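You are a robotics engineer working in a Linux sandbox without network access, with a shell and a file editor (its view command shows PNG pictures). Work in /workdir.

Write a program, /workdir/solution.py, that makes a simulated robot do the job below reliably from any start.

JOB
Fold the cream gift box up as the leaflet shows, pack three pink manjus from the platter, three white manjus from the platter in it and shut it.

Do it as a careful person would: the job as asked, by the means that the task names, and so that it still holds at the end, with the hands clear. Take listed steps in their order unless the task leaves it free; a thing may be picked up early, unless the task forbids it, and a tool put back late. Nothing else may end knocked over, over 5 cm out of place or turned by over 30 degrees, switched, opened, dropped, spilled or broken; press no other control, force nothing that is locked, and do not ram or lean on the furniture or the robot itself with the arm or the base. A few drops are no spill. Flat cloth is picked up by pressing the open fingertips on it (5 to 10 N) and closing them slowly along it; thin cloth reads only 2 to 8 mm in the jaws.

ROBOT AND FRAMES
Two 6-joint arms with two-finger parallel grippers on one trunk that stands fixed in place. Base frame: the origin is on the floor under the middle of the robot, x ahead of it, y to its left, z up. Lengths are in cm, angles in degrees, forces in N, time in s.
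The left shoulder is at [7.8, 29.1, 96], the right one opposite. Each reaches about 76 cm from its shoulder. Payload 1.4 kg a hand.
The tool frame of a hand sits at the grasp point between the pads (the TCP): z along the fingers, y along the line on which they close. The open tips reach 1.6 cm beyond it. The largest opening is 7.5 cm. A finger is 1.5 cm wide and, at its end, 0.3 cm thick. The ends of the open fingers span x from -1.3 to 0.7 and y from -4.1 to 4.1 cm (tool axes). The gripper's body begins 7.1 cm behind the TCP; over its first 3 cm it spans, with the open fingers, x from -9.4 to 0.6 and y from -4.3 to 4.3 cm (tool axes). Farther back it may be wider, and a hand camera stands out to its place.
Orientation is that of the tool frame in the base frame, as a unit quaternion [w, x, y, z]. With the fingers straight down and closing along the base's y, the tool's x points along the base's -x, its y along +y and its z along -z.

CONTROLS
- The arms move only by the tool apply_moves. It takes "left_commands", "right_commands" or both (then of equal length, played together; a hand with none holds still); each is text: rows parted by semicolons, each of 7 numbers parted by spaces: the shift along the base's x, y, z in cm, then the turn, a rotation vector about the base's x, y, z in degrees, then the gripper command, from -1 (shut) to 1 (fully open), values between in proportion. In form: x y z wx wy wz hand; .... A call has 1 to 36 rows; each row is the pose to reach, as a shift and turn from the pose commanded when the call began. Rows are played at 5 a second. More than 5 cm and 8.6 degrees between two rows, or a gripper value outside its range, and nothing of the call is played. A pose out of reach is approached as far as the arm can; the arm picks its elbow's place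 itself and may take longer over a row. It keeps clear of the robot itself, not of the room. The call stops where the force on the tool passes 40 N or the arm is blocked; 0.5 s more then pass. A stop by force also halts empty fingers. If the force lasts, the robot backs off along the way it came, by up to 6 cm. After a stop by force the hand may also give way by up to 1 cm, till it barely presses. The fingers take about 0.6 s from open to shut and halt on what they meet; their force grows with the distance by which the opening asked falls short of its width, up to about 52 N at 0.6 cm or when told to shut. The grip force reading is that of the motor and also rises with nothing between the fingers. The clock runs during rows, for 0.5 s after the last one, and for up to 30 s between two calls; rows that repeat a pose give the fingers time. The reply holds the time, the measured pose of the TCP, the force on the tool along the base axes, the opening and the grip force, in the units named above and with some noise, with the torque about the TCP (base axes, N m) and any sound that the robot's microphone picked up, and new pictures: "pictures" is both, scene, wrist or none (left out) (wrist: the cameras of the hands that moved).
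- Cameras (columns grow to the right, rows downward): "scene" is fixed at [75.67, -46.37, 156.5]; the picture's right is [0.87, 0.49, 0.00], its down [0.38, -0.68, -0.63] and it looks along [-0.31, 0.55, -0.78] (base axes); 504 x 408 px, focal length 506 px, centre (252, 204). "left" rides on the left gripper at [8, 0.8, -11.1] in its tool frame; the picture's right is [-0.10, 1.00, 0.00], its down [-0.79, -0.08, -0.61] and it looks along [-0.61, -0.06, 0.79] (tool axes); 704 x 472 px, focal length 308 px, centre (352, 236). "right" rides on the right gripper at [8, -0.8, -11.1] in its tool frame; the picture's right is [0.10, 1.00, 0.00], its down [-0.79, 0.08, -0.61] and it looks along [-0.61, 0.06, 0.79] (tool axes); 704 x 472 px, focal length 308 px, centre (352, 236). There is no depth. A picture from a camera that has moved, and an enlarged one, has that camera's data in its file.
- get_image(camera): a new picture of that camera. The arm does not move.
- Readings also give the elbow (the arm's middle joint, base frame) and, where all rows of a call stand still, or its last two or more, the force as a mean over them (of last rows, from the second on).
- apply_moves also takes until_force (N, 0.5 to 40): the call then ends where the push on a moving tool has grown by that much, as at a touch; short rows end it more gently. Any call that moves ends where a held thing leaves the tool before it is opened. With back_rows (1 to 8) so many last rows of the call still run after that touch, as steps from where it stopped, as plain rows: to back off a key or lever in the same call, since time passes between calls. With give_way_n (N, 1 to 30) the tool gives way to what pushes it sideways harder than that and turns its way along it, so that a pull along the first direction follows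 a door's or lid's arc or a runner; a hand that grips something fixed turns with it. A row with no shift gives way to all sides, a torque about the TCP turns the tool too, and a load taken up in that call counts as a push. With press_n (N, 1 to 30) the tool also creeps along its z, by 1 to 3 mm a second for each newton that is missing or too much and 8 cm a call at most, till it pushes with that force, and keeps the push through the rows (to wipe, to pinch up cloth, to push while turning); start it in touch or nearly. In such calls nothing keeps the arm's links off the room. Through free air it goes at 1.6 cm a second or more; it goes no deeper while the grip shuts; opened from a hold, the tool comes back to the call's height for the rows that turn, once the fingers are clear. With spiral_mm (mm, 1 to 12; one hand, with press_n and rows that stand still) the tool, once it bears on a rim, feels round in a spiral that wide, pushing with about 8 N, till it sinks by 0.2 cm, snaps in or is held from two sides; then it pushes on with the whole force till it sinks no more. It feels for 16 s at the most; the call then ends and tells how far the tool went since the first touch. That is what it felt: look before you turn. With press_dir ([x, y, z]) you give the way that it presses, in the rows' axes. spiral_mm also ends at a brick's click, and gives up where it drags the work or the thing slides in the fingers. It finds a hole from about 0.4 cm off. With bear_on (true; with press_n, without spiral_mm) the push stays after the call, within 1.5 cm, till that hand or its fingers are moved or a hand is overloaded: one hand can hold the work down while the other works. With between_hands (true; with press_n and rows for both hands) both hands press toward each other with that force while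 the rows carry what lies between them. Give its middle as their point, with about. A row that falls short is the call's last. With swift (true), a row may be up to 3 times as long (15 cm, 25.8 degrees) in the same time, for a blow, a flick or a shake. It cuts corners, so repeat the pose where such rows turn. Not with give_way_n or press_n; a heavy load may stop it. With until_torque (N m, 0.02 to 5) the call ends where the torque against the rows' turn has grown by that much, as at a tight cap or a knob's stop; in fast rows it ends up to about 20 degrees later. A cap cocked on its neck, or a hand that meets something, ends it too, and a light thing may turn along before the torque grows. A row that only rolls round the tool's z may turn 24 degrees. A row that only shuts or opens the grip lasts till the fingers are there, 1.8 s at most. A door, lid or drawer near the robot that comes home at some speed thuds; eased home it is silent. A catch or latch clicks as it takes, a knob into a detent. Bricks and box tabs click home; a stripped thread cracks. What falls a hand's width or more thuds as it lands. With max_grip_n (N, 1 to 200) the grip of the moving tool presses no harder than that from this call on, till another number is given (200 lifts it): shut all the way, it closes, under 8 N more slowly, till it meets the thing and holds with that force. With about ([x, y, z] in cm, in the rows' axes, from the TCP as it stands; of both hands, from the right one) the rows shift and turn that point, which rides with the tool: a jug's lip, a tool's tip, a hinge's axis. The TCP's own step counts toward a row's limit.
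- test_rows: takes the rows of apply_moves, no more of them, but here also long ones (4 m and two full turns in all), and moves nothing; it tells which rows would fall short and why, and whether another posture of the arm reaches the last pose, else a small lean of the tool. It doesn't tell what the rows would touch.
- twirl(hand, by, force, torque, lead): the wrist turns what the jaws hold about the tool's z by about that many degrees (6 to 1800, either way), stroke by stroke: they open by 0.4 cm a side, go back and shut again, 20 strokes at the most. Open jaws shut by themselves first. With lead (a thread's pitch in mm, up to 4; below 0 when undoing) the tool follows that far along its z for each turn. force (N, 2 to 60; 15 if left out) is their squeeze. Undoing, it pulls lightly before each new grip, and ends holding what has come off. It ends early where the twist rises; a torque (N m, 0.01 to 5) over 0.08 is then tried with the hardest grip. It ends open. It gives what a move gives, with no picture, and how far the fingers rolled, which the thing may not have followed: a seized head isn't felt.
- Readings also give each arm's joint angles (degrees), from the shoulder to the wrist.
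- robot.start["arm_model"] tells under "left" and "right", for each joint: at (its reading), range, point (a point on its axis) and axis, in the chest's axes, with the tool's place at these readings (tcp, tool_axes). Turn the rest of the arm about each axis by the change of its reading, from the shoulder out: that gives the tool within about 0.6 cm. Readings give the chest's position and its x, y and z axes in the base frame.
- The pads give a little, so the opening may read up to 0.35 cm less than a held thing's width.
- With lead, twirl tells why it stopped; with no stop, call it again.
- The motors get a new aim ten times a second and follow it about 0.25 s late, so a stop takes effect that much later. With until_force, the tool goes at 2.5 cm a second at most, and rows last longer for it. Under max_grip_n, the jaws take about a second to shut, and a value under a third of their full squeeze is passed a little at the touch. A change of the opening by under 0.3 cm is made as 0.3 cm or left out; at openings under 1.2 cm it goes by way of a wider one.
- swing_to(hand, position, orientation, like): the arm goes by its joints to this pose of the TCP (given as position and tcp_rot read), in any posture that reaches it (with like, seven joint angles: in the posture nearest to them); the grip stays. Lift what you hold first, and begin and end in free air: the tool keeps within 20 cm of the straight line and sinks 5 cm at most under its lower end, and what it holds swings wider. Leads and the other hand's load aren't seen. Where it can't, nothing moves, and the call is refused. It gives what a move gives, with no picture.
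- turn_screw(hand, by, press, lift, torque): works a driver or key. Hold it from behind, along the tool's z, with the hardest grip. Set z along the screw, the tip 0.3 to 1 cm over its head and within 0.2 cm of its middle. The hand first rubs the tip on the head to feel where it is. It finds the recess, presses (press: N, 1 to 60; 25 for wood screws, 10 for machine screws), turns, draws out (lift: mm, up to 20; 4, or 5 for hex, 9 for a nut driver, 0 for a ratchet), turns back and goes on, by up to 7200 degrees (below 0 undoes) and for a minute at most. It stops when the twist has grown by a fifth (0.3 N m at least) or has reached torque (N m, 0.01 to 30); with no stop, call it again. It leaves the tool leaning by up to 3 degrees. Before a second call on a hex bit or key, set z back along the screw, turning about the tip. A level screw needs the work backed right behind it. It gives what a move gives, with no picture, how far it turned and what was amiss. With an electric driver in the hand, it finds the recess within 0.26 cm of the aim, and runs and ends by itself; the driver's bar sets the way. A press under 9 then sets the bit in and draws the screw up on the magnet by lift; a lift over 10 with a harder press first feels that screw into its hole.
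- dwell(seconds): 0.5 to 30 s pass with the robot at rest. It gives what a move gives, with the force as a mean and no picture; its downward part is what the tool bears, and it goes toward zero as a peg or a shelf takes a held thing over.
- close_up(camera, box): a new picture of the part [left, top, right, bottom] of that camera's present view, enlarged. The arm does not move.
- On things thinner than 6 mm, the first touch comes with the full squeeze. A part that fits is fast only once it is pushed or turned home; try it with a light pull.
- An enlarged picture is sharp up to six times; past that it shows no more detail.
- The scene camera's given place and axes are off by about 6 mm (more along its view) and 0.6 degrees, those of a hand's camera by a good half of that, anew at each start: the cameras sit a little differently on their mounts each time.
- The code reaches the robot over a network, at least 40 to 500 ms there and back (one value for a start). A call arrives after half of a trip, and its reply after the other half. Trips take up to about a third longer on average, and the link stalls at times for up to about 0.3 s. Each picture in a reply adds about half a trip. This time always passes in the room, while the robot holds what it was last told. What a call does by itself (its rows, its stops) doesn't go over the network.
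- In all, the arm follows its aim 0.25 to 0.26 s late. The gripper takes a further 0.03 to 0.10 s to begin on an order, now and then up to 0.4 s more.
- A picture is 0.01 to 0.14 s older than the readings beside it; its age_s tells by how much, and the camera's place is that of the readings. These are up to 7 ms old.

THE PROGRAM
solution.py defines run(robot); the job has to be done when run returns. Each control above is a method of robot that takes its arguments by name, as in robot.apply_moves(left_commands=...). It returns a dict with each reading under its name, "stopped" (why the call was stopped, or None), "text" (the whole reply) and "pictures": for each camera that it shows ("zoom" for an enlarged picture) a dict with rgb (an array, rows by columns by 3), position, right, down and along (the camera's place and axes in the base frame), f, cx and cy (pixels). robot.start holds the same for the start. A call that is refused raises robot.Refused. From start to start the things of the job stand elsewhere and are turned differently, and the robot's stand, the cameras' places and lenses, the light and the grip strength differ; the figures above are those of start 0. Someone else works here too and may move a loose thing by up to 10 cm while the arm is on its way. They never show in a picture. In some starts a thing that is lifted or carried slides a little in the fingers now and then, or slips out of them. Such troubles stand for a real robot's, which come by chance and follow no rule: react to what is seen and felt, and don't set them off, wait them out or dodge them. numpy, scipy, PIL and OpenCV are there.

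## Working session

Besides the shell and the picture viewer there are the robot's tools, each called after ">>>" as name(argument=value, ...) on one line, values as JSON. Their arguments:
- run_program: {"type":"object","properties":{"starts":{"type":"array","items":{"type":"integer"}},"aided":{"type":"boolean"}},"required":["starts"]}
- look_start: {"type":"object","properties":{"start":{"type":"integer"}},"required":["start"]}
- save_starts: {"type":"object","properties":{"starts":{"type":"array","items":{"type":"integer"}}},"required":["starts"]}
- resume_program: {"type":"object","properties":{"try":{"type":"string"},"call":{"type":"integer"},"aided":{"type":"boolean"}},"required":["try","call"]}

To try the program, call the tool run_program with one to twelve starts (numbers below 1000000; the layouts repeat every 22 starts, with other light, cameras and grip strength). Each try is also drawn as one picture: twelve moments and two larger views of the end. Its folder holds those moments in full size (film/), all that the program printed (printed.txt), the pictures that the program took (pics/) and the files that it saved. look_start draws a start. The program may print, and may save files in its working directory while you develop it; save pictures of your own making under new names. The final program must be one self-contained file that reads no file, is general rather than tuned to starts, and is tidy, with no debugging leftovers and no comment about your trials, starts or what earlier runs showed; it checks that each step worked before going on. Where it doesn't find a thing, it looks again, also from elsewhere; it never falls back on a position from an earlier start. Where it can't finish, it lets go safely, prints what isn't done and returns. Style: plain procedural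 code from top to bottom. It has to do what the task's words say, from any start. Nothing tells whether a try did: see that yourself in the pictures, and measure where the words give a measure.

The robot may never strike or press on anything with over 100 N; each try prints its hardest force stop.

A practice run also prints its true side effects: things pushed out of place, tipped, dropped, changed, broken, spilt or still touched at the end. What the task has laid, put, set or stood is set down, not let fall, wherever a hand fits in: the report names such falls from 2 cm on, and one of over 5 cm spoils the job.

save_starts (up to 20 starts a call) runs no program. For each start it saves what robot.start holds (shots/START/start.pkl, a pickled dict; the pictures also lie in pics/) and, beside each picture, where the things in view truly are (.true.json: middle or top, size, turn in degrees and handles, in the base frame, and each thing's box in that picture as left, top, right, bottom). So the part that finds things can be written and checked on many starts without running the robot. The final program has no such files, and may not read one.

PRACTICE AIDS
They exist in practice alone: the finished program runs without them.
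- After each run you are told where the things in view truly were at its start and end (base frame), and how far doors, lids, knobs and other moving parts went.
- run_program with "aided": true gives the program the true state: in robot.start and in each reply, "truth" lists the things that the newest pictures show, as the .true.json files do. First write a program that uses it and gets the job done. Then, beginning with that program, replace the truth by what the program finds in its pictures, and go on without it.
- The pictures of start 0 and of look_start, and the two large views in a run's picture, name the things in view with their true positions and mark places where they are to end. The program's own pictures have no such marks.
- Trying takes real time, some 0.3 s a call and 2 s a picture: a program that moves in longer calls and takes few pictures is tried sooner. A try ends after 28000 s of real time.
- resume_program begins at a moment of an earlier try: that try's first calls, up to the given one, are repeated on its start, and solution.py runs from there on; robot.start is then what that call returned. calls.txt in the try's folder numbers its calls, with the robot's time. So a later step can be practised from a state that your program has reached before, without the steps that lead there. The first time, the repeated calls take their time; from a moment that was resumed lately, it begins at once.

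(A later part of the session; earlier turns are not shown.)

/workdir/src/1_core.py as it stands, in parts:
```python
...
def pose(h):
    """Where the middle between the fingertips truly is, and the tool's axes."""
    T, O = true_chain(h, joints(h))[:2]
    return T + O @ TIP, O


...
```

>>> run_program(starts=[25,27,28,29,30,31,32,33,34,35,40,43], aided=true)

```text
start 25: the program ran to its end; ended at 1427 s after 556 calls; force stops 0; side effects: none; picture: runs/082_start25/film.png
truly, at the start (base frame, cm): cream gift box middle [44.0, 18.0, 72.1], turned -45.0 degrees; pink manju middle [66.7, 4.5, 74.2], turned -45.0 degrees; cream gift box inside top [44.2, 18.2, 72.3], turned -45.0 degrees; pink manju middle [55.7, -6.6, 74.2], turned -45.0 degrees; pink manju middle [61.2, -1.0, 74.2], turned -45.0 degrees; white manju middle [61.3, -12.2, 74.2], turned -45.0 degrees; white manju middle [72.3, -1.2, 74.2], turned -45.0 degrees; white manju middle [66.8, -6.7, 74.2], turned -45.0 degrees; cream gift box left front ear middle [27.8, 19.8, 72.1], turned to -0.0 degrees (shut 90.0, open 0.0); cream gift box wall top middle [34.7, 8.8, 72.1], turned to -0.0 degrees (shut 90.0, open 0.0); cream gift box front wall middle [36.8, 10.8, 72.1], turned to -0.0 degrees (shut 90.0, open 0.0); cream gift box inner wall middle [32.7, 6.8, 72.1], turned to -0.0 degrees (shut 90.0, open 0.0); cream gift box left side middle [35.1, 27.1, 72.1], turned to 0.0 degrees (shut 90.0, open 0.0); cream gift box right front ear middle [45.7, 1.8, 72.1], turned to -0.0 degrees (shut 90.0, open 0.0); cream gift box right side middle [53.0, 9.0, 72.1], turned to 0.0 degrees (shut 90.0, open 0.0); cream gift box left back ear middle [42.3, 34.2, 72.1], turned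 to 0.0 degrees (shut 90.0, open 0.0)
truly, at the end (base frame, cm): cream gift box middle [36.0, 8.3, 72.1], turned -46.0 degrees; pink manju middle [34.2, 6.5, 73.7], turned -19.0 degrees; pink manju middle [37.9, 1.7, 73.7], turned -116.0 degrees; pink manju middle [38.5, 10.8, 73.7], turned -24.0 degrees; white manju middle [42.8, 6.3, 73.7], turned -64.0 degrees; white manju middle [30.8, 9.4, 73.7], turned -85.0 degrees; cream gift box left back ear middle [36.2, 18.6, 74.7], turned to 89.5 degrees (shut 90.0, open 0.0); cream gift box left side middle [28.9, 15.6, 74.7], turned to 90.8 degrees (shut 90.0, open 0.0); cream gift box back wall middle [41.5, 13.7, 74.7], turned to 87.7 degrees (shut 90.0, open 0.0); cream gift box lid middle [36.5, 8.8, 76.9], turned to 94.9 degrees (shut 90.0, open 0.0)
truly, parts that move: cream gift box left front ear turns from 90 (shut) to 0 (open) degrees: -0 at the start, -10.6 to 149.3 on the way, 89.6 at the end; cream gift box wall top turns from 90 (shut) to 0 (open) degrees: -0 at the start, -0 to 83 on the way, 81.7 at the end; cream gift box front wall turns from 90 (shut) to 0 (open) degrees: -0 at the start, -0 to 90.6 on the way, 89.5 at the end; cream gift box inner wall turns from 90 (shut) to 0 (open) degrees: -0 at the start, -0.1 to 124.2 on the way, 97.5 at the end; cream gift box left side turns from 90 (shut) to 0 (open) degrees: 0 at the start, 0 to 139.7 on the way, 90.8 at the end; cream gift box right front ear turns from 90 (shut) to 0 (open) degrees: -0 at the start, -12.6 to 148.8 on the way, 89.6 at the end; cream gift box right side turns from 90 (shut) to 0 (open) degrees: 0 at the start, 0 to 140.7 on the way, 90.1 at the end; cream gift box left back ear turns from 90 (shut) to 0 (open) degrees: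 0 at the start, -10.6 to 153.3 on the way, 89.5 at the end
The box is folded, packed and shut.

start 27: the program ran to its end; ended at 1361 s after 469 calls; force stops 0; side effects: none; picture: runs/082_start27/film.png
truly, at the start (base frame, cm): cream gift box middle [41.8, 12.5, 72.1], turned -42.0 degrees; pink manju middle [61.2, -8.1, 74.2], turned -45.0 degrees; cream gift box inside top [41.9, 12.6, 72.3], turned -42.0 degrees; pink manju middle [66.7, -2.6, 74.2], turned -45.0 degrees; pink manju middle [55.7, -13.6, 74.2], turned -45.0 degrees; white manju middle [72.3, -8.3, 74.2], turned -45.0 degrees; white manju middle [66.8, -13.8, 74.2], turned -45.0 degrees; white manju middle [61.3, -19.3, 74.2], turned -45.0 degrees; cream gift box left front ear middle [25.5, 13.5, 72.1], turned to -0.0 degrees (shut 90.0, open 0.0); cream gift box inner wall middle [31.1, 0.7, 72.1], turned to -0.0 degrees (shut 90.0, open 0.0); cream gift box front wall middle [34.9, 4.9, 72.1], turned to -0.0 degrees (shut 90.0, open 0.0); cream gift box wall top middle [33.0, 2.8, 72.1], turned to -0.0 degrees (shut 90.0, open 0.0); cream gift box left side middle [32.4, 21.1, 72.1], turned to 0.0 degrees (shut 90.0, open 0.0); cream gift box right front ear middle [44.3, -3.6, 72.1], turned to -0.0 degrees (shut 90.0, open 0.0); cream gift box left back ear middle [39.2, 28.6, 72.1], turned to 0.0 degrees (shut 90.0, open 0.0); cream gift box back wall middle [48.7, 20.1, 72.1], turned to -0.0 degrees (shut 90.0, open 0.0)
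truly, at the end (base frame, cm): pink manju middle [40.6, 11.9, 73.7], turned -51.0 degrees; white manju middle [35.7, 15.4, 73.7], turned 32.0 degrees; white manju middle [43.8, 6.7, 73.7], turned -45.0 degrees; white manju middle [39.4, 2.2, 73.7], turned -33.0 degrees; cream gift box left side middle [30.5, 16.1, 74.7], turned to 90.5 degrees (shut 90.0, open 0.0); cream gift box back wall middle [43.1, 14.3, 74.7], turned to 87.6 degrees (shut 90.0, open 0.0); cream gift box lid middle [38.1, 9.3, 77.2], turned to 93.1 degrees (shut 90.0, open 0.0)
truly, parts that move: cream gift box left front ear turns from 90 (shut) to 0 (open) degrees: -0 at the start, -8.6 to 149.6 on the way, 89.6 at the end; cream gift box inner wall turns from 90 (shut) to 0 (open) degrees: -0 at the start, -0 to 125.4 on the way, 100.2 at the end; cream gift box front wall turns from 90 (shut) to 0 (open) degrees: -0 at the start, -0 to 90.5 on the way, 89.5 at the end; cream gift box wall top turns from 90 (shut) to 0 (open) degrees: -0 at the start, -0 to 80.2 on the way, 78.8 at the end; cream gift box left side turns from 90 (shut) to 0 (open) degrees: 0 at the start, 0 to 138.7 on the way, 90.5 at the end; cream gift box right front ear turns from 90 (shut) to 0 (open) degrees: -0 at the start, -9.3 to 150.8 on the way, 89.6 at the end; cream gift box left back ear turns from 90 (shut) to 0 (open) degrees: 0 at the start, -8.6 to 153.8 on the way, 89.7 at the end; cream gift box back wall turns from 90 (shut) to 0 (open) degrees: -0 at the start, -1.2 to 90.5 on the way, 87.6 at the end
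The box is folded, packed and shut.

start 28: the program ran to its end; ended at 172 s after 101 calls; force stops 0; side effects: none; picture: runs/082_start28/film.png
truly, at the start (base frame, cm): cream gift box middle [32.2, 23.3, 72.1], turned -54.0 degrees; pink manju middle [45.0, -3.0, 74.2], turned -45.0 degrees; cream gift box inside top [32.3, 23.4, 72.3], turned -54.0 degrees; pink manju middle [56.1, 8.0, 74.2], turned -45.0 degrees; pink manju middle [50.6, 2.5, 74.2], turned -45.0 degrees; white manju middle [50.7, -8.7, 74.2], turned -45.0 degrees; white manju middle [56.2, -3.2, 74.2], turned -45.0 degrees; white manju middle [61.7, 2.3, 74.2], turned -45.0 degrees; cream gift box front wall middle [23.9, 17.3, 72.1], turned to -0.0 degrees (shut 90.0, open 0.0); cream gift box back wall middle [40.5, 29.3, 72.1], turned to -0.0 degrees (shut 90.0, open 0.0); cream gift box right side middle [39.6, 13.0, 72.1], turned to 0.0 degrees (shut 90.0, open 0.0); cream gift box wall top middle [21.5, 15.6, 72.1], turned to -0.0 degrees (shut 90.0, open 0.0); cream gift box left side middle [24.7, 33.6, 72.1], turned to 0.0 degrees (shut 90.0, open 0.0); cream gift box right front ear middle [31.3, 7.0, 72.1], turned to -0.0 degrees (shut 90.0, open 0.0); cream gift box right back ear middle [47.9, 19.0, 72.1], turned to 0.0 degrees (shut 90.0, open 0.0); cream gift box inner wall middle [19.2, 14.0, 72.1], turned to -0.0 degrees (shut 90.0, open 0.0)
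truly, at the end (base frame, cm): cream gift box middle [34.0, 18.9, 72.2], turned -52.0 degrees; pink manju middle [45.0, -3.0, 74.2], turned -45.0 degrees; cream gift box inside top [34.1, 19.0, 72.3], turned -52.0 degrees; pink manju middle [56.1, 8.0, 74.2], turned -45.0 degrees; pink manju middle [50.6, 2.5, 74.2], turned -45.0 degrees; white manju middle [50.7, -8.7, 74.2], turned -45.0 degrees; white manju middle [56.2, -3.2, 74.2], turned -45.0 degrees; white manju middle [61.7, 2.3, 74.2], turned -45.0 degrees; cream gift box left back ear middle [34.3, 35.2, 72.2], turned to 0.0 degrees (shut 90.0, open 0.0); cream gift box left lid wing middle [43.0, 40.5, 72.2], turned to 0.0 degrees (shut 90.0, open 0.0); cream gift box left side middle [26.3, 29.0, 72.2], turned to 0.0 degrees (shut 90.0, open 0.0); cream gift box back wall middle [42.1, 25.1, 72.2], turned to 0.0 degrees (shut 90.0, open 0.0); cream gift box left front ear middle [18.1, 22.7, 72.2], turned to 0.0 degrees (shut 90.0, open 0.0); cream gift box lid middle [49.8, 31.0, 72.1], turned to -0.0 degrees (shut 90.0, open 0.0); cream gift box lid flap middle [57.1, 36.7, 72.1], turned to 0.0 degrees (shut 90.0, open 0.0); cream gift box front wall middle [25.9, 12.7, 72.2], turned to 0.0 degrees (shut 90.0, open 0.0)
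truly, parts that move: cream gift box front wall turns from 90 (shut) to 0 (open) degrees: -0 at the start, -0 to -0 on the way, 0 at the end; cream gift box back wall turns from 90 (shut) to 0 (open) degrees: -0 at the start, -0 to -0 on the way, 0 at the end; cream gift box right side turns from 90 (shut) to 0 (open) degrees: 0 at the start, 0 to 0 on the way, 0 at the end; cream gift box wall top turns from 90 (shut) to 0 (open) degrees: -0 at the start, -0 to -0 on the way, -0 at the end; cream gift box left side turns from 90 (shut) to 0 (open) degrees: 0 at the start, 0 to 0 on the way, 0 at the end; cream gift box right front ear turns from 90 (shut) to 0 (open) degrees: -0 at the start, -0 to -0 on the way, 0 at the end; cream gift box right back ear turns from 90 (shut) to 0 (open) degrees: 0 at the start, 0 to 0 on the way, 0 at the end; cream gift box inner wall turns from 90 (shut) to 0 (open) degrees: -0 at the start, -0 to -0 on the way, -0 at the end
Stopped: could not move the box. Not done: fold the tray; fold the back wall, the wings and the flap; pack the pink manjus; pack the white manjus; shut the box.

start 29: the program ran to its end; ended at 1520 s after 596 calls; force stops 0; side effects: none; picture: runs/082_start29/film.png
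truly, at the start (base frame, cm): cream gift box middle [33.8, 19.6, 72.1], turned -45.0 degrees; pink manju middle [45.0, -3.0, 74.2], turned -45.0 degrees; cream gift box inside top [33.9, 19.7, 72.3], turned -45.0 degrees; pink manju middle [50.6, 2.5, 74.2], turned -45.0 degrees; pink manju middle [56.1, 8.0, 74.2], turned -45.0 degrees; white manju middle [61.7, 2.3, 74.2], turned -45.0 degrees; white manju middle [56.2, -3.2, 74.2], turned -45.0 degrees; white manju middle [50.7, -8.7, 74.2], turned -45.0 degrees; cream gift box front wall middle [26.5, 12.4, 72.1], turned to -0.0 degrees (shut 90.0, open 0.0); cream gift box wall top middle [24.5, 10.3, 72.1], turned to -0.0 degrees (shut 90.0, open 0.0); cream gift box right front ear middle [35.5, 3.4, 72.1], turned to -0.0 degrees (shut 90.0, open 0.0); cream gift box inner wall middle [22.5, 8.3, 72.1], turned to -0.0 degrees (shut 90.0, open 0.0); cream gift box left side middle [24.8, 28.6, 72.1], turned to 0.0 degrees (shut 90.0, open 0.0); cream gift box left front ear middle [17.5, 21.3, 72.1], turned to -0.0 degrees (shut 90.0, open 0.0); cream gift box back wall middle [41.0, 26.8, 72.1], turned to -0.0 degrees (shut 90.0, open 0.0); cream gift box right side middle [42.7, 10.6, 72.1], turned to 0.0 degrees (shut 90.0, open 0.0)
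truly, at the end (base frame, cm): cream gift box middle [36.2, 9.5, 72.1], turned -45.0 degrees; pink manju middle [34.1, 7.6, 73.7], turned 4.0 degrees; cream gift box inside top [36.3, 9.7, 72.3], turned -45.0 degrees; pink manju middle [29.8, 11.9, 73.7], turned -6.0 degrees; pink manju middle [38.1, 3.0, 73.7], turned -107.0 degrees; white manju middle [38.7, 12.0, 73.7], turned -19.0 degrees; white manju middle [42.8, 7.5, 73.7], turned -73.0 degrees; cream gift box left side middle [29.1, 16.8, 74.7], turned to 90.2 degrees (shut 90.0, open 0.0); gift box leaflet middle [65.7, 49.9, 85.3], turned -44.0 degrees; cream gift box back wall middle [41.7, 15.0, 74.7], turned to 87.7 degrees (shut 90.0, open 0.0); cream gift box lid middle [36.7, 10.0, 77.0], turned to 94.4 degrees (shut 90.0, open 0.0)
truly, parts that move: cream gift box front wall turns from 90 (shut) to 0 (open) degrees: -0 at the start, -0.1 to 90.6 on the way, 89.5 at the end; cream gift box wall top turns from 90 (shut) to 0 (open) degrees: -0 at the start, -0 to 82.3 on the way, 80.3 at the end; cream gift box right front ear turns from 90 (shut) to 0 (open) degrees: -0 at the start, -13.9 to 148 on the way, 89.6 at the end; cream gift box inner wall turns from 90 (shut) to 0 (open) degrees: -0 at the start, -0.1 to 124.6 on the way, 98.8 at the end; cream gift box left side turns from 90 (shut) to 0 (open) degrees: 0 at the start, 0 to 139.7 on the way, 90.2 at the end; cream gift box left front ear turns from 90 (shut) to 0 (open) degrees: -0 at the start, -1.5 to 149.2 on the way, 89.6 at the end; cream gift box back wall turns from 90 (shut) to 0 (open) degrees: -0 at the start, -1 to 90.5 on the way, 87.7 at the end; cream gift box right side turns from 90 (shut) to 0 (open) degrees: 0 at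 the start, 0 to 141.3 on the way, 89.8 at the end
The box is folded, packed and shut.

start 30: the program ran to its end; ended at 1246 s after 466 calls; force stops 0; side effects: none; picture: runs/082_start30/film.png
truly, at the start (base frame, cm): cream gift box middle [44.1, 11.7, 72.1], turned -50.0 degrees; pink manju middle [55.6, -13.6, 74.2], turned -45.0 degrees; cream gift box inside top [44.3, 11.8, 72.3], turned -50.0 degrees; pink manju middle [66.7, -2.6, 74.2], turned -45.0 degrees; pink manju middle [61.2, -8.1, 74.2], turned -45.0 degrees; white manju middle [61.3, -19.3, 74.2], turned -45.0 degrees; white manju middle [72.3, -8.3, 74.2], turned -45.0 degrees; white manju middle [66.8, -13.8, 74.2], turned -45.0 degrees; cream gift box left front ear middle [28.1, 14.7, 72.1], turned to -0.0 degrees (shut 90.0, open 0.0); cream gift box inner wall middle [32.0, 1.3, 72.1], turned to -0.0 degrees (shut 90.0, open 0.0); cream gift box wall top middle [34.2, 3.2, 72.1], turned to -0.0 degrees (shut 90.0, open 0.0); cream gift box front wall middle [36.4, 5.0, 72.1], turned to -0.0 degrees (shut 90.0, open 0.0); cream gift box left side middle [35.9, 21.4, 72.1], turned to 0.0 degrees (shut 90.0, open 0.0); cream gift box right front ear middle [44.6, -4.6, 72.1], turned to -0.0 degrees (shut 90.0, open 0.0); cream gift box left back ear middle [43.6, 27.9, 72.1], turned to 0.0 degrees (shut 90.0, open 0.0); cream gift box right side middle [52.4, 2.0, 72.1], turned to 0.0 degrees (shut 90.0, open 0.0)
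truly, at the end (base frame, cm): cream gift box middle [35.5, 8.9, 72.1], turned -45.0 degrees; pink manju middle [33.5, 7.0, 73.7], turned -11.0 degrees; cream gift box inside top [35.6, 9.0, 72.3], turned -45.0 degrees; pink manju middle [37.3, 2.8, 73.7], turned -82.0 degrees; pink manju middle [38.0, 11.5, 73.7], turned -15.0 degrees; white manju middle [42.8, 6.7, 73.7], turned -71.0 degrees; white manju middle [33.8, 15.9, 73.7], turned -1.0 degrees; white manju middle [71.7, -6.3, 74.2], turned -64.0 degrees; cream gift box left lid wing middle [41.7, 28.7, 79.0], turned to 94.1 degrees (shut 90.0, open 0.0); cream gift box left back ear middle [35.5, 19.2, 74.7], turned to 89.9 degrees (shut 90.0, open 0.0); cream gift box lid flap middle [53.3, 26.8, 82.0], turned to 71.3 degrees (shut 90.0, open 0.0); cream gift box left side middle [28.3, 16.0, 74.7], turned to 90.4 degrees (shut 90.0, open 0.0); cream gift box lid middle [48.8, 22.3, 77.1], turned to -0.6 degrees (shut 90.0, open 0.0); cream gift box back wall middle [42.5, 16.0, 73.2], turned to 23.9 degrees (shut 90.0, open 0.0); cream gift box right lid wing middle [55.3, 15.1, 79.0], turned to 90.6 degrees (shut 90.0, open 0.0)
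truly, parts that move: cream gift box left front ear turns from 90 (shut) to 0 (open) degrees: -0 at the start, -10.3 to 150.1 on the way, 89.6 at the end; cream gift box inner wall turns from 90 (shut) to 0 (open) degrees: -0 at the start, -0 to 127.2 on the way, 94.7 at the end; cream gift box wall top turns from 90 (shut) to 0 (open) degrees: -0 at the start, -0 to 86.2 on the way, 84.4 at the end; cream gift box front wall turns from 90 (shut) to 0 (open) degrees: -0 at the start, -0 to 90.6 on the way, 89.5 at the end; cream gift box left side turns from 90 (shut) to 0 (open) degrees: 0 at the start, 0 to 139.5 on the way, 90.4 at the end; cream gift box right front ear turns from 90 (shut) to 0 (open) degrees: -0 at the start, -14.8 to 148.3 on the way, 89.6 at the end; cream gift box left back ear turns from 90 (shut) to 0 (open) degrees: 0 at the start, -10.2 to 153.5 on the way, 89.9 at the end; cream gift box right side turns from 90 (shut) to 0 (open) degrees: 0 at the start, 0 to 141.7 on the way, 88.9 at the end
Stopped: could not pack a white manju. Not done: pack the white manjus; shut the box.

start 31: the program ran to its end; ended at 950 s after 341 calls; force stops 0; side effects: none; picture: runs/082_start31/film.png
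truly, at the start (base frame, cm): cream gift box middle [37.3, 16.7, 72.1], turned -44.0 degrees; pink manju middle [48.6, -6.6, 74.2], turned -45.0 degrees; cream gift box inside top [37.4, 16.8, 72.3], turned -44.0 degrees; pink manju middle [59.6, 4.5, 74.2], turned -45.0 degrees; pink manju middle [54.1, -1.1, 74.2], turned -45.0 degrees; white manju middle [59.8, -6.7, 74.2], turned -45.0 degrees; white manju middle [65.3, -1.2, 74.2], turned -45.0 degrees; white manju middle [54.2, -12.2, 74.2], turned -45.0 degrees; cream gift box left front ear middle [21.0, 18.1, 72.1], turned to -0.0 degrees (shut 90.0, open 0.0); cream gift box front wall middle [30.2, 9.3, 72.1], turned to -0.0 degrees (shut 90.0, open 0.0); cream gift box left side middle [28.1, 25.5, 72.1], turned to 0.0 degrees (shut 90.0, open 0.0); cream gift box wall top middle [28.2, 7.2, 72.1], turned to -0.0 degrees (shut 90.0, open 0.0); cream gift box inner wall middle [26.2, 5.2, 72.1], turned to -0.0 degrees (shut 90.0, open 0.0); cream gift box left back ear middle [35.2, 32.8, 72.1], turned to 0.0 degrees (shut 90.0, open 0.0); cream gift box back wall middle [44.4, 24.1, 72.1], turned to -0.0 degrees (shut 90.0, open 0.0); cream gift box right front ear middle [39.3, 0.5, 72.1], turned to -0.0 degrees (shut 90.0, open 0.0)
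truly, at the end (base frame, cm): cream gift box middle [25.1, 11.3, 72.2], turned -44.0 degrees; pink manju middle [48.6, -6.6, 74.2], turned -45.0 degrees; cream gift box inside top [25.2, 11.4, 72.3], turned -44.0 degrees; pink manju middle [59.6, 4.5, 74.2], turned -45.0 degrees; pink manju middle [54.1, -1.1, 74.2], turned -45.0 degrees; white manju middle [59.8, -6.7, 74.2], turned -45.0 degrees; white manju middle [65.3, -1.2, 74.2], turned -45.0 degrees; white manju middle [54.2, -12.2, 74.2], turned -45.0 degrees; cream gift box left lid wing middle [30.7, 33.9, 72.2], turned to 0.1 degrees (shut 90.0, open 0.0); cream gift box lid flap middle [45.3, 32.3, 72.2], turned to 0.0 degrees (shut 90.0, open 0.0); cream gift box lid middle [38.9, 25.6, 72.1], turned to 0.0 degrees (shut 90.0, open 0.0); cream gift box left back ear middle [24.9, 21.6, 74.7], turned to 90.5 degrees (shut 90.0, open 0.0); cream gift box back wall middle [32.2, 18.7, 72.2], turned to -0.0 degrees (shut 90.0, open 0.0); cream gift box left side middle [17.8, 18.3, 74.7], turned to 89.2 degrees (shut 90.0, open 0.0); cream gift box right lid wing middle [47.5, 17.8, 72.2], turned to 0.3 degrees (shut 90.0, open 0.0); cream gift box right back ear middle [35.4, 11.5, 74.7], turned to 91.1 degrees (shut 90.0, open 0.0)
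truly, parts that move: cream gift box left front ear turns from 90 (shut) to 0 (open) degrees: -0 at the start, -12.6 to 149.2 on the way, 89.6 at the end; cream gift box front wall turns from 90 (shut) to 0 (open) degrees: -0 at the start, -0.3 to 90.6 on the way, 89.4 at the end; cream gift box left side turns from 90 (shut) to 0 (open) degrees: 0 at the start, 0 to 140.7 on the way, 89.2 at the end; cream gift box wall top turns from 90 (shut) to 0 (open) degrees: -0 at the start, -0 to 89.3 on the way, 87.5 at the end; cream gift box inner wall turns from 90 (shut) to 0 (open) degrees: -0 at the start, -0 to 125.3 on the way, 91.6 at the end; cream gift box left back ear turns from 90 (shut) to 0 (open) degrees: 0 at the start, -12.6 to 153.3 on the way, 90.5 at the end; cream gift box back wall turns from 90 (shut) to 0 (open) degrees: -0 at the start, -1 to 0.1 on the way, -0 at the end; cream gift box right front ear turns from 90 (shut) to 0 (open) degrees: -0 at the start, -14.2 to 148.1 on the way, 89.6 at the end
Stopped: could not fold the tuck flap. Not done: fold the back wall, the wings and the flap; pack the pink manjus; pack the white manjus; shut the box.

start 32: the program ran to its end; ended at 1691 s after 606 calls; force stops 0; side effects: none; picture: runs/082_start32/film.png
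truly, at the start (base frame, cm): cream gift box middle [39.4, 16.1, 72.1], turned -50.0 degrees; pink manju middle [52.1, -10.1, 74.2], turned -45.0 degrees; cream gift box inside top [39.5, 16.2, 72.3], turned -50.0 degrees; pink manju middle [57.6, -4.6, 74.2], turned -45.0 degrees; pink manju middle [63.1, 0.9, 74.2], turned -45.0 degrees; white manju middle [68.8, -4.7, 74.2], turned -45.0 degrees; white manju middle [57.8, -15.8, 74.2], turned -45.0 degrees; white manju middle [63.3, -10.2, 74.2], turned -45.0 degrees; cream gift box front wall middle [31.6, 9.5, 72.1], turned to -0.0 degrees (shut 90.0, open 0.0); cream gift box wall top middle [29.3, 7.6, 72.1], turned to -0.0 degrees (shut 90.0, open 0.0); cream gift box left front ear middle [23.3, 19.2, 72.1], turned to -0.0 degrees (shut 90.0, open 0.0); cream gift box inner wall middle [27.2, 5.8, 72.1], turned to -0.0 degrees (shut 90.0, open 0.0); cream gift box left side middle [31.2, 25.8, 72.1], turned to 0.0 degrees (shut 90.0, open 0.0); cream gift box right front ear middle [39.7, -0.2, 72.1], turned to -0.0 degrees (shut 90.0, open 0.0); cream gift box right side middle [47.6, 6.4, 72.1], turned to 0.0 degrees (shut 90.0, open 0.0); cream gift box back wall middle [47.2, 22.7, 72.1], turned to -0.0 degrees (shut 90.0, open 0.0)
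truly, at the end (base frame, cm): cream gift box middle [36.0, 8.6, 72.1], turned -44.0 degrees; pink manju middle [38.4, 11.4, 73.7], turned -51.0 degrees; white manju middle [33.9, 15.4, 73.7], turned 28.0 degrees; white manju middle [42.6, 6.7, 73.7], turned -49.0 degrees; white manju middle [38.0, 2.6, 73.7], turned -22.0 degrees; cream gift box left side middle [28.7, 15.7, 74.7], turned to 90.3 degrees (shut 90.0, open 0.0); cream gift box back wall middle [41.4, 14.1, 74.7], turned to 87.6 degrees (shut 90.0, open 0.0); cream gift box lid middle [36.4, 9.1, 77.2], turned to 92.7 degrees (shut 90.0, open 0.0)
truly, parts that move: cream gift box front wall turns from 90 (shut) to 0 (open) degrees: -0 at the start, -0 to 90.6 on the way, 89.4 at the end; cream gift box wall top turns from 90 (shut) to 0 (open) degrees: -0 at the start, -0 to 90 on the way, 87.8 at the end; cream gift box left front ear turns from 90 (shut) to 0 (open) degrees: -0 at the start, -15 to 150.5 on the way, 89.6 at the end; cream gift box inner wall turns from 90 (shut) to 0 (open) degrees: -0 at the start, -0 to 135.7 on the way, 91.4 at the end; cream gift box left side turns from 90 (shut) to 0 (open) degrees: 0 at the start, 0 to 141.8 on the way, 90.3 at the end; cream gift box right front ear turns from 90 (shut) to 0 (open) degrees: -0 at the start, -12.9 to 147.4 on the way, 89.6 at the end; cream gift box right side turns from 90 (shut) to 0 (open) degrees: 0 at the start, 0 to 140.8 on the way, 89.6 at the end; cream gift box back wall turns from 90 (shut) to 0 (open) degrees: -0 at the start, -1.1 to 90.5 on the way, 87.6 at the end
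The box is folded, packed and shut.

start 33: the program ran to its end; ended at 1429 s after 523 calls; force stops 0; side effects: none; picture: runs/082_start33/film.png
truly, at the start (base frame, cm): cream gift box middle [37.5, 18.6, 72.1], turned -45.0 degrees; pink manju middle [54.1, -1.1, 74.2], turned -45.0 degrees; cream gift box inside top [37.6, 18.7, 72.3], turned -45.0 degrees; pink manju middle [59.6, 4.5, 74.2], turned -45.0 degrees; pink manju middle [48.6, -6.6, 74.2], turned -45.0 degrees; white manju middle [65.3, -1.2, 74.2], turned -45.0 degrees; white manju middle [59.8, -6.7, 74.2], turned -45.0 degrees; white manju middle [54.2, -12.2, 74.2], turned -45.0 degrees; cream gift box front wall middle [30.3, 11.4, 72.1], turned to -0.0 degrees (shut 90.0, open 0.0); cream gift box wall top middle [28.2, 9.4, 72.1], turned to -0.0 degrees (shut 90.0, open 0.0); cream gift box inner wall middle [26.2, 7.4, 72.1], turned to -0.0 degrees (shut 90.0, open 0.0); cream gift box left front ear middle [21.3, 20.4, 72.1], turned to -0.0 degrees (shut 90.0, open 0.0); cream gift box left side middle [28.6, 27.6, 72.1], turned to 0.0 degrees (shut 90.0, open 0.0); cream gift box right front ear middle [39.2, 2.4, 72.1], turned to -0.0 degrees (shut 90.0, open 0.0); cream gift box right side middle [46.5, 9.6, 72.1], turned to 0.0 degrees (shut 90.0, open 0.0); cream gift box back wall middle [44.8, 25.8, 72.1], turned to -0.0 degrees (shut 90.0, open 0.0)
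truly, at the end (base frame, cm): cream gift box middle [36.0, 8.5, 72.1], turned -44.0 degrees; pink manju middle [34.0, 6.3, 73.7], turned 7.0 degrees; cream gift box inside top [36.2, 8.7, 72.3], turned -44.0 degrees; pink manju middle [38.0, 1.6, 73.7], turned -113.0 degrees; pink manju middle [38.0, 10.7, 73.7], turned -76.0 degrees; white manju middle [33.9, 15.0, 73.7], turned 23.0 degrees; white manju middle [42.3, 6.7, 73.7], turned -78.0 degrees; white manju middle [30.9, 9.5, 73.7], turned -84.0 degrees; cream gift box left back ear middle [35.9, 18.8, 74.6], turned to 89.5 degrees (shut 90.0, open 0.0); cream gift box left side middle [28.8, 15.5, 74.7], turned to 91.2 degrees (shut 90.0, open 0.0); cream gift box back wall middle [41.4, 14.1, 74.7], turned to 87.7 degrees (shut 90.0, open 0.0); cream gift box lid middle [36.5, 9.0, 77.0], turned to 94.5 degrees (shut 90.0, open 0.0); gift box leaflet middle [69.0, 46.0, 85.3], turned -44.0 degrees
truly, parts that move: cream gift box front wall turns from 90 (shut) to 0 (open) degrees: -0 at the start, -0 to 90.6 on the way, 89.6 at the end; cream gift box wall top turns from 90 (shut) to 0 (open) degrees: -0 at the start, -0 to 79.8 on the way, 78.6 at the end; cream gift box inner wall turns from 90 (shut) to 0 (open) degrees: -0 at the start, -0 to 126.2 on the way, 100.4 at the end; cream gift box left front ear turns from 90 (shut) to 0 (open) degrees: -0 at the start, -15 to 150 on the way, 89.6 at the end; cream gift box left side turns from 90 (shut) to 0 (open) degrees: 0 at the start, 0 to 141.8 on the way, 91.2 at the end; cream gift box right front ear turns from 90 (shut) to 0 (open) degrees: -0 at the start, -12.1 to 148.8 on the way, 89.6 at the end; cream gift box right side turns from 90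 (shut) to 0 (open) degrees: 0 at the start, 0 to 140.4 on the way, 90.1 at the end; cream gift box back wall turns from 90 (shut) to 0 (open) degrees: -0 at the start, -1.1 to 90.5 on the way, 87.7 at the end
The box is folded, packed and shut.

start 34: the program ran to its end; ended at 1397 s after 478 calls; force stops 0; side effects: none; picture: runs/082_start34/film.png
truly, at the start (base frame, cm): cream gift box middle [38.2, 17.8, 72.1], turned -44.0 degrees; pink manju middle [54.1, -1.1, 74.2], turned -45.0 degrees; cream gift box inside top [38.3, 17.9, 72.3], turned -44.0 degrees; pink manju middle [59.6, 4.5, 74.2], turned -45.0 degrees; pink manju middle [48.6, -6.6, 74.2], turned -45.0 degrees; white manju middle [54.2, -12.2, 74.2], turned -45.0 degrees; white manju middle [59.8, -6.7, 74.2], turned -45.0 degrees; white manju middle [65.3, -1.2, 74.2], turned -45.0 degrees; cream gift box front wall middle [31.1, 10.5, 72.1], turned to -0.0 degrees (shut 90.0, open 0.0); cream gift box wall top middle [29.1, 8.4, 72.1], turned to -0.0 degrees (shut 90.0, open 0.0); cream gift box left front ear middle [22.0, 19.3, 72.1], turned to -0.0 degrees (shut 90.0, open 0.0); cream gift box inner wall middle [27.1, 6.3, 72.1], turned to -0.0 degrees (shut 90.0, open 0.0); cream gift box left side middle [29.1, 26.7, 72.1], turned to 0.0 degrees (shut 90.0, open 0.0); cream gift box right front ear middle [40.2, 1.6, 72.1], turned to -0.0 degrees (shut 90.0, open 0.0); cream gift box back wall middle [45.3, 25.1, 72.1], turned to -0.0 degrees (shut 90.0, open 0.0); cream gift box left back ear middle [36.2, 33.9, 72.1], turned to 0.0 degrees (shut 90.0, open 0.0)
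truly, at the end (base frame, cm): cream gift box middle [36.2, 8.5, 72.1], turned -45.0 degrees; pink manju middle [34.0, 6.6, 73.7], turned 8.0 degrees; pink manju middle [38.2, 2.3, 73.7], turned -113.0 degrees; pink manju middle [38.2, 11.1, 73.7], turned -79.0 degrees; white manju middle [34.2, 15.1, 73.7], turned 22.0 degrees; white manju middle [42.9, 6.4, 73.7], turned -42.0 degrees; white manju middle [30.6, 10.0, 73.7], turned -83.0 degrees; cream gift box left back ear middle [36.3, 18.8, 74.6], turned to 89.6 degrees (shut 90.0, open 0.0); cream gift box left side middle [29.1, 15.6, 74.7], turned to 91.4 degrees (shut 90.0, open 0.0); cream gift box back wall middle [41.7, 14.0, 74.7], turned to 87.7 degrees (shut 90.0, open 0.0); gift box leaflet middle [68.5, 47.1, 85.3], turned -45.0 degrees; cream gift box lid middle [36.7, 9.0, 77.0], turned to 94.4 degrees (shut 90.0, open 0.0)
truly, parts that move: cream gift box front wall turns from 90 (shut) to 0 (open) degrees: -0 at the start, -0 to 90.6 on the way, 89.5 at the end; cream gift box wall top turns from 90 (shut) to 0 (open) degrees: -0 at the start, -0 to 83.1 on the way, 81.3 at the end; cream gift box left front ear turns from 90 (shut) to 0 (open) degrees: -0 at the start, -13.3 to 149.7 on the way, 89.6 at the end; cream gift box inner wall turns from 90 (shut) to 0 (open) degrees: -0 at the start, -0 to 125.5 on the way, 97.8 at the end; cream gift box left side turns from 90 (shut) to 0 (open) degrees: 0 at the start, 0 to 141 on the way, 91.4 at the end; cream gift box right front ear turns from 90 (shut) to 0 (open) degrees: -0 at the start, -12.6 to 147.2 on the way, 89.6 at the end; cream gift box back wall turns from 90 (shut) to 0 (open) degrees: -0 at the start, -0.6 to 90.5 on the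 way, 87.7 at the end; cream gift box left back ear turns from 90 (shut) to 0 (open) degrees: 0 at the start, -13.3 to 153.9 on the way, 89.6 at the end
The box is folded, packed and shut.

start 35: the program ran to its end; ended at 1703 s after 644 calls; force stops 0; side effects: none; picture: runs/082_start35/film.png
truly, at the start (base frame, cm): cream gift box middle [38.2, 16.0, 72.1], turned -45.0 degrees; pink manju middle [59.6, 4.5, 74.2], turned -45.0 degrees; cream gift box inside top [38.3, 16.1, 72.3], turned -45.0 degrees; pink manju middle [54.1, -1.1, 74.2], turned -45.0 degrees; pink manju middle [48.6, -6.6, 74.2], turned -45.0 degrees; white manju middle [59.8, -6.7, 74.2], turned -45.0 degrees; white manju middle [54.2, -12.2, 74.2], turned -45.0 degrees; white manju middle [65.3, -1.2, 74.2], turned -45.0 degrees; cream gift box front wall middle [30.9, 8.8, 72.1], turned to -0.0 degrees (shut 90.0, open 0.0); cream gift box wall top middle [28.9, 6.8, 72.1], turned to -0.0 degrees (shut 90.0, open 0.0); cream gift box left front ear middle [22.0, 17.8, 72.1], turned to -0.0 degrees (shut 90.0, open 0.0); cream gift box left side middle [29.3, 25.1, 72.1], turned to 0.0 degrees (shut 90.0, open 0.0); cream gift box inner wall middle [26.9, 4.8, 72.1], turned to -0.0 degrees (shut 90.0, open 0.0); cream gift box back wall middle [45.5, 23.2, 72.1], turned to -0.0 degrees (shut 90.0, open 0.0); cream gift box right front ear middle [39.8, -0.2, 72.1], turned to -0.0 degrees (shut 90.0, open 0.0); cream gift box left back ear middle [36.5, 32.2, 72.1], turned to 0.0 degrees (shut 90.0, open 0.0)
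truly, at the end (base frame, cm): cream gift box middle [37.9, 8.7, 72.1], turned -45.0 degrees; pink manju middle [35.9, 6.6, 73.7], turned -21.0 degrees; cream gift box inside top [38.1, 8.8, 72.3], turned -45.0 degrees; pink manju middle [40.0, 2.3, 73.7], turned -113.0 degrees; pink manju middle [31.3, 10.7, 73.7], turned -17.0 degrees; white manju middle [40.6, 11.1, 73.7], turned -14.0 degrees; white manju middle [35.9, 15.5, 73.7], turned 20.0 degrees; white manju middle [44.9, 7.0, 73.7], turned -42.0 degrees; cream gift box left lid wing middle [36.1, 20.7, 83.0], turned to 88.3 degrees (shut 90.0, open 0.0); cream gift box left back ear middle [37.9, 19.0, 74.7], turned to 91.1 degrees (shut 90.0, open 0.0); cream gift box left side middle [30.8, 15.8, 74.7], turned to 90.3 degrees (shut 90.0, open 0.0); cream gift box lid middle [44.4, 15.2, 83.1], turned to 51.7 degrees (shut 90.0, open 0.0); cream gift box lid flap middle [41.9, 12.7, 90.9], turned to 52.3 degrees (shut 90.0, open 0.0); cream gift box back wall middle [44.5, 15.2, 74.2], turned to 51.6 degrees (shut 90.0, open 0.0)
truly, parts that move: cream gift box front wall turns from 90 (shut) to 0 (open) degrees: -0 at the start, -0 to 90.6 on the way, 89.5 at the end; cream gift box wall top turns from 90 (shut) to 0 (open) degrees: -0 at the start, -0 to 82.5 on the way, 80 at the end; cream gift box left front ear turns from 90 (shut) to 0 (open) degrees: -0 at the start, -9 to 149.6 on the way, 89.6 at the end; cream gift box left side turns from 90 (shut) to 0 (open) degrees: 0 at the start, 0 to 138.9 on the way, 90.3 at the end; cream gift box inner wall turns from 90 (shut) to 0 (open) degrees: -0 at the start, -0 to 123.6 on the way, 99.1 at the end; cream gift box back wall turns from 90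 (shut) to 0 (open) degrees: -0 at the start, -1.2 to 90.5 on the way, 51.6 at the end; cream gift box right front ear turns from 90 (shut) to 0 (open) degrees: -0 at the start, -13.3 to 148.1 on the way, 89.6 at the end; cream gift box left back ear turns from 90 (shut) to 0 (open) degrees: 0 at the start, -9 to 153.8 on the way, 91.1 at the end
Stopped: could not shut the lid. Not done: shut the box.

start 40: the program ran to its end; ended at 495 s after 184 calls; force stops 0; side effects: none; picture: runs/082_start40/film.png
truly, at the start (base frame, cm): cream gift box middle [43.9, 28.3, 72.1], turned -43.0 degrees; pink manju middle [61.2, 6.0, 74.2], turned -45.0 degrees; cream gift box inside top [44.1, 28.4, 72.3], turned -43.0 degrees; pink manju middle [55.6, 0.5, 74.2], turned -45.0 degrees; pink manju middle [66.7, 11.5, 74.2], turned -45.0 degrees; white manju middle [66.8, 0.4, 74.2], turned -45.0 degrees; white manju middle [72.3, 5.9, 74.2], turned -45.0 degrees; white manju middle [61.3, -5.1, 74.2], turned -45.0 degrees; cream gift box wall top middle [34.9, 18.8, 72.1], turned to -0.0 degrees (shut 90.0, open 0.0); cream gift box front wall middle [36.9, 20.9, 72.1], turned to -0.0 degrees (shut 90.0, open 0.0); cream gift box inner wall middle [33.0, 16.7, 72.1], turned to -0.0 degrees (shut 90.0, open 0.0); cream gift box left front ear middle [27.7, 29.6, 72.1], turned to -0.0 degrees (shut 90.0, open 0.0); cream gift box left side middle [34.7, 37.0, 72.1], turned to 0.0 degrees (shut 90.0, open 0.0); cream gift box right front ear middle [46.1, 12.1, 72.1], turned to -0.0 degrees (shut 90.0, open 0.0); cream gift box right side middle [53.2, 19.6, 72.1], turned to 0.0 degrees (shut 90.0, open 0.0); cream gift box back wall middle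 [50.9, 35.8, 72.1], turned to -0.0 degrees (shut 90.0, open 0.0)
truly, at the end (base frame, cm): cream gift box middle [37.8, 13.7, 72.2], turned -45.0 degrees; pink manju middle [61.2, 6.0, 74.2], turned -45.0 degrees; cream gift box inside top [37.9, 13.9, 72.3], turned -45.0 degrees; pink manju middle [55.6, 0.5, 74.2], turned -45.0 degrees; pink manju middle [66.7, 11.5, 74.2], turned -45.0 degrees; white manju middle [66.8, 0.4, 74.2], turned -45.0 degrees; white manju middle [72.3, 5.9, 74.2], turned -45.0 degrees; white manju middle [61.3, -5.1, 74.2], turned -45.0 degrees; cream gift box left lid wing middle [43.8, 36.3, 72.2], turned to 0.0 degrees (shut 90.0, open 0.0); cream gift box left back ear middle [35.9, 29.9, 72.2], turned to 0.1 degrees (shut 90.0, open 0.0); cream gift box left side middle [28.7, 22.7, 72.2], turned to 0.0 degrees (shut 90.0, open 0.0); cream gift box lid middle [51.8, 27.8, 72.2], turned to -0.0 degrees (shut 90.0, open 0.0); cream gift box back wall middle [45.0, 21.0, 72.2], turned to 0.0 degrees (shut 90.0, open 0.0); cream gift box left front ear middle [21.5, 15.4, 72.2], turned to 0.0 degrees (shut 90.0, open 0.0); cream gift box lid flap middle [58.4, 34.4, 72.2], turned to 0.0 degrees (shut 90.0, open 0.0); cream gift box right back ear middle [52.5, 13.4, 74.7], turned to -5.5 degrees (shut 90.0, open 0.0)
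truly, parts that move: cream gift box wall top turns from 90 (shut) to 0 (open) degrees: -0 at the start, -0 to -0 on the way, -0 at the end; cream gift box front wall turns from 90 (shut) to 0 (open) degrees: -0 at the start, -2 to 0.1 on the way, 0.1 at the end; cream gift box inner wall turns from 90 (shut) to 0 (open) degrees: -0 at the start, -0 to -0 on the way, -0 at the end; cream gift box left front ear turns from 90 (shut) to 0 (open) degrees: -0 at the start, -0 to -0 on the way, 0 at the end; cream gift box left side turns from 90 (shut) to 0 (open) degrees: 0 at the start, 0 to 0 on the way, 0 at the end; cream gift box right front ear turns from 90 (shut) to 0 (open) degrees: -0 at the start, -17.8 to -0 on the way, -5.5 at the end; cream gift box right side turns from 90 (shut) to 0 (open) degrees: 0 at the start, 0 to 142.6 on the way, 84.2 at the end; cream gift box back wall turns from 90 (shut) to 0 (open) degrees: -0 at the start, -0 to 0.1 on the way, 0 at the end
Stopped: could not fold the left back ear. Not done: fold the tray; fold the back wall, the wings and the flap; pack the pink manjus; pack the white manjus; shut the box.

start 43: the program ran to its end; ended at 1379 s after 491 calls; force stops 0; side effects: none; picture: runs/082_start43/film.png
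truly, at the start (base frame, cm): cream gift box middle [37.3, 26.3, 72.1], turned -56.0 degrees; pink manju middle [48.6, 0.5, 74.2], turned -45.0 degrees; cream gift box inside top [37.5, 26.4, 72.3], turned -56.0 degrees; pink manju middle [54.1, 6.0, 74.2], turned -45.0 degrees; pink manju middle [59.6, 11.5, 74.2], turned -45.0 degrees; white manju middle [65.3, 5.9, 74.2], turned -45.0 degrees; white manju middle [59.8, 0.4, 74.2], turned -45.0 degrees; white manju middle [54.2, -5.2, 74.2], turned -45.0 degrees; cream gift box front wall middle [28.9, 20.6, 72.1], turned to -0.0 degrees (shut 90.0, open 0.0); cream gift box wall top middle [26.5, 19.0, 72.1], turned to -0.0 degrees (shut 90.0, open 0.0); cream gift box inner wall middle [24.1, 17.4, 72.1], turned to -0.0 degrees (shut 90.0, open 0.0); cream gift box right front ear middle [36.0, 10.1, 72.1], turned to -0.0 degrees (shut 90.0, open 0.0); cream gift box right side middle [44.5, 15.8, 72.1], turned to 0.0 degrees (shut 90.0, open 0.0); cream gift box left front ear middle [21.7, 31.1, 72.1], turned to -0.0 degrees (shut 90.0, open 0.0); cream gift box left side middle [30.2, 36.9, 72.1], turned to 0.0 degrees (shut 90.0, open 0.0); cream gift box back wall middle [45.8, 32.1, 72.1], turned to -0.0 degrees (shut 90.0, open 0.0)
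truly, at the end (base frame, cm): cream gift box middle [36.6, 9.5, 72.1], turned -44.0 degrees; pink manju middle [34.1, 7.2, 73.7], turned -69.0 degrees; cream gift box inside top [36.7, 9.7, 72.3], turned -44.0 degrees; pink manju middle [38.6, 3.4, 73.7], turned -104.0 degrees; pink manju middle [59.6, 11.5, 74.2], turned -45.0 degrees; white manju middle [65.3, 5.9, 74.2], turned -45.0 degrees; white manju middle [59.8, 0.4, 74.2], turned -45.0 degrees; white manju middle [54.2, -5.2, 74.2], turned -45.0 degrees; cream gift box left lid wing middle [42.6, 29.4, 79.0], turned to 93.1 degrees (shut 90.0, open 0.0); cream gift box left back ear middle [36.5, 19.9, 74.7], turned to 90.2 degrees (shut 90.0, open 0.0); cream gift box lid flap middle [54.4, 27.7, 82.1], turned to 66.1 degrees (shut 90.0, open 0.0); cream gift box left side middle [29.4, 16.6, 74.7], turned to 90.4 degrees (shut 90.0, open 0.0); cream gift box lid middle [49.8, 23.0, 77.1], turned to -0.5 degrees (shut 90.0, open 0.0); cream gift box back wall middle [43.6, 16.7, 73.2], turned to 24.2 degrees (shut 90.0, open 0.0); gift box leaflet middle [70.9, 52.6, 85.3], turned -49.0 degrees; cream gift box right lid wing middle [56.3, 16.0, 79.0], turned to 93.6 degrees (shut 90.0, open 0.0)
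truly, parts that move: cream gift box front wall turns from 90 (shut) to 0 (open) degrees: -0 at the start, -0 to 90.6 on the way, 89.5 at the end; cream gift box wall top turns from 90 (shut) to 0 (open) degrees: -0 at the start, -0 to 82.6 on the way, 80.6 at the end; cream gift box inner wall turns from 90 (shut) to 0 (open) degrees: -0 at the start, -0 to 126.1 on the way, 98.4 at the end; cream gift box right front ear turns from 90 (shut) to 0 (open) degrees: -0 at the start, -10 to 148.3 on the way, 89.6 at the end; cream gift box right side turns from 90 (shut) to 0 (open) degrees: 0 at the start, 0 to 139.4 on the way, 89.8 at the end; cream gift box left front ear turns from 90 (shut) to 0 (open) degrees: -0 at the start, -11.4 to 149.3 on the way, 89.6 at the end; cream gift box left side turns from 90 (shut) to 0 (open) degrees: 0 at the start, 0 to 140.1 on the way, 90.4 at the end; cream gift box back wall turns from 90 (shut) to 0 (open) degrees: -0 at the start, -0.7 to 59.2 on the way, 24.2 at the end
Stopped: could not pack a pink manju. Not done: pack the pink manjus; pack the white manjus; shut the box.
```

```bash
cd /workdir; cat > dev/lg.sh <<'E'
#!/bin/bash
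# lg.sh run_start 'from-regex' lines [width]
grep -v '   @\|   off \|   reset ' /workdir/runs/${1%_*}_start${1#*_}/log.txt | awk -v p="$2" '$0~p{f=1} f' | sed -e 's/; the commanded pose.*//' -e 's/the move ended early: //' -e 's/\. /  /g' -e 's/\.\]/]/g' -e 's/  */ /g' | head -${3:-40} | cut -c1-${4:-150}
E
chmod +x dev/lg.sh; dev/lg.sh 082_28 calibrated 30; echo; dev/lg.sh 082_40 calibrated 60 | grep -v 'pinch\| back R\| back L'
```

```text
 calibrated 0.45 0.99 [0.99 1 0.99 0.99 0.96 0.97 0.98 0.9 0.98 0.97]
 = [45] look u6.0 v39.3 -54 q1.00 e[0 0] -0
 > move the box l c3.0 robot6.3 p[0 3 3] z[0 0] 
[51] dragged L [7.4 0.7 0.1] e[0.1 -0 -0.2] F[-4 1 9] g7.0 box[ 5 -1.2]2
 = [54] look u10.4 v37.6 -52 q0.86 e[-0.1 -0 ] -0 rs0 ls85/0
 > move the box l c0.0 lbe1.5 p[-10 3 7] z[0 0] 
[60] moved L [-8.5 0.4 3.4] e[0.1 -0 0 ] F[-0 1 -2] g0.0 box[ 0.3 -0.1]-0
 = [63] look u10.4 v37.6 -52 q0.87 e[-0.1 -0 ] -0 ls85/0
 > move the box l c0.2 lbe1.5 p[-10 3 7] z[0 0] 
[69] moved L [-8.4 0.5 3.4] e[0 0.1 0 ] F[1 1 -0] g0.0 box[ 0.3 -0.1]-0
 = [72] look u10.4 v37.6 -52 q0.86 e[-0.1 -0 ] -0 ls85/0
 > move the box l c0.5 lbe1.5 p[-10 3 7] z[0 0] 
[78] moved L [-8.4 0.3 3.4] e[0 -0.1 0.1] F[1 1 -1] g0.0 box[ 0.3 -0.1]-0
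 = [81] look u10.4 v37.6 -52 q0.86 e[-0.1 -0 ] -0 ls85/0
 > move the box l c0.5 robot2.2 p[-10 -0 7] z[0 0] 
[87] moved L [-8 -2.8 3.4] e[0 -0.2 -0 ] F[1 1 -0] g0.0 box[ 0.3 -0.1]-0
 = [90] look u10.4 v37.6 -52 q0.86 e[-0.1 -0 ] -0 ls85/0
 > move the box l c0.3 lbe1.5 p[-10 3 7] z[0 0] 
[96] moved L [-8.3 0.6 3.5] e[0.2 0.1 0.1] F[0 1 -1] g0.0 box[ 0.3 -0.1]-0
 = [99] look u10.4 v37.6 -52 q0.87 e[-0.1 -0 ] -0 ls85/0
Stopped: could not move the box Not done: fold the tray; fold the back wall, the wings and the flap; pack the pink manjus; pack the white manjus; shut

 calibrated 0.52 0.99 [0.95 0.94 0.96 1 0.96 0.99 0.97 0.9 0.97 0.9 ]
 food 43 [0.9 0.9 0.9 0.9 0.8 0.8] [7 7 7 7 7 7]
 = [45] look u10.4 v50.6 -43 q0.99 e[0 0] 0
 > move the box l c3.0 base8.5 p[-0 3 3] z[0 0] 
[51] dragged L [6.5 -12.2 0.3] e[0.2 -0.4 -0 ] F[0 4 7] g7.0 box[ 4.5 -9.7]0
 = [54] look u14.6 v40.6 -43 q0.99 e[ 0.1 -0 ] 0 rs0 ls0
 > move the box l c3.2 base8.5 p[0 3 3] z[0 0] 
[60] dragged L [2.2 -1.8 0.1] e[-0.1 -0.2 -0.2] F[-2 4 10] g7.0 box[ 2.6 -2.9]-2
 = [63] look u16.6 v37.2 -45 q0.84 e[0 0] -0 rs0 ls79/0
 > fold the right side r c1.5 platter3.3 p[13 -6 3] z[-0.1 0.1] l c0.9 robot0.5 p[-6 -5 0] z[0.4 0.3] ap0.6
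[71] up R [11.2 -6.2 2.2] e[0.1 -0.2 -1 ] F[11 1 0] g6.6 rs=21 box[0.7 0.4]-0
[74] over R [4.8 -5.9 3 ] e[-0.5 0.1 0.7] F[4 -1 9] g3.8 rfe=-10 rs=140 rbe=-10 box[0.7 0.4]-0
 = [80] look u16.7 v37.3 -45 q0.72 e[ 0 -0] -0 rs85 ls79/0
 > move the box l c0.0 lbe1.5 p[-11 3 7] z[0 0] 
[86] moved L [-11 1.1 3.4] e[-0.1 -0.2 0.1] F[1 2 -2] g0.0 box[0.6 0.4]-0
 = [89] look u16.7 v37.3 -45 q0.71 e[ 0 -0] -0 ls79/0
 > move the box l c0.1 rbe1.5 p[10 3 7] z[0 0] 
[95] moved L [10.2 1.2 3.3] e[-0.1 0 -0.1] F[4 1 -1] g0.2 rfe=-6 rs=90 rbe=-6 box[ 0.3 -0.9]-0
 = [98] look u16.3 v35.9 -45 q0.71 e[0 0] 0 ls79/0 rbe0/-6
 > fold the left back ear l c0.0 bw2.6 p[-11 11 7] z[0.1 -0 ] r c0.8 rfe3.0 p[5 -10 0] z[-0 0.4] ap2.6
[107] over L [-8.9 4.1 3.1] e[-0.1 0.1 0 ] F[1 0 -1] g0.0 rs=84 box[0.6 0.4]0
 = [115] look u16.3 v35.9 -45 q0.70 e[-0 0] -0 ls79/0 rbe0/-6 lbe2
 > fold the left back ear l c0.2 bw2.6 p[-11 11 7] z[0.1 0 ] r c0.8 rfe2.9 p[6 -10 0] z[-0 0.4] ap2.6
[124] over L [-8.9 4.1 3.1] e[-0 0 0.1] F[2 1 -2] g0.0 box[0.6 0.4]-0
 = [132] look u16.3 v35.9 -45 q0.71 e[-0 0] -0 ls79/0 rbe0/-6 lbe2
 > fold the left back ear l c0.8 bw2.6 p[-11 10 7] z[0.1 0.1] r c0.9 rs1.5 p[5 -10 0] z[-0.3 -0 ] ap2.3
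[141] over L [-8.8 3.7 3 ] e[0 -0.3 -0.1] F[1 1 -1] g0.0 box[0.6 0.4]-0
 = [149] look u16.3 v35.9 -45 q0.71 e[ 0 -0] -0 ls79/0 rbe0/-6 lbe2
 > fold the left back ear l c0.3 bw2.6 p[-11 11 7] z[0.1 -0 ] r c1.0 rfe3.5 p[6 -10 0] z[-0 0.4] ap2.5
[158] over L [-8.9 4 3.1] e[-0.1 -0 0 ] F[1 1 0] g0.0 box[0.7 0.4]-0
 = [166] look u16.3 v36.0 -45 q0.71 e[-0 -0] -0 ls79/0 rbe0/-6 lbe2
 > fold the left back ear l c0.1 bw2.6 p[-11 11 7] z[0.1 -0 ] r c0.8 rs1.1 p[6 -4 0] z[-0.3 0.4] ap1.2
[175] over L [-9 4.1 3 ] e[-0.1 0 -0.1] F[1 1 -1] g0.0 box[0.6 0.4]-0
 = [183] look u16.3 v36.0 -45 q0.72 e[ 0.1 -0.1] -0 ls80/0 rbe0/-6 lbe2
Stopped: could not fold the left back ear Not done: fold the tray; fold the back wall, the wings and the flap; pack the pink manjus; pack the white ma
```

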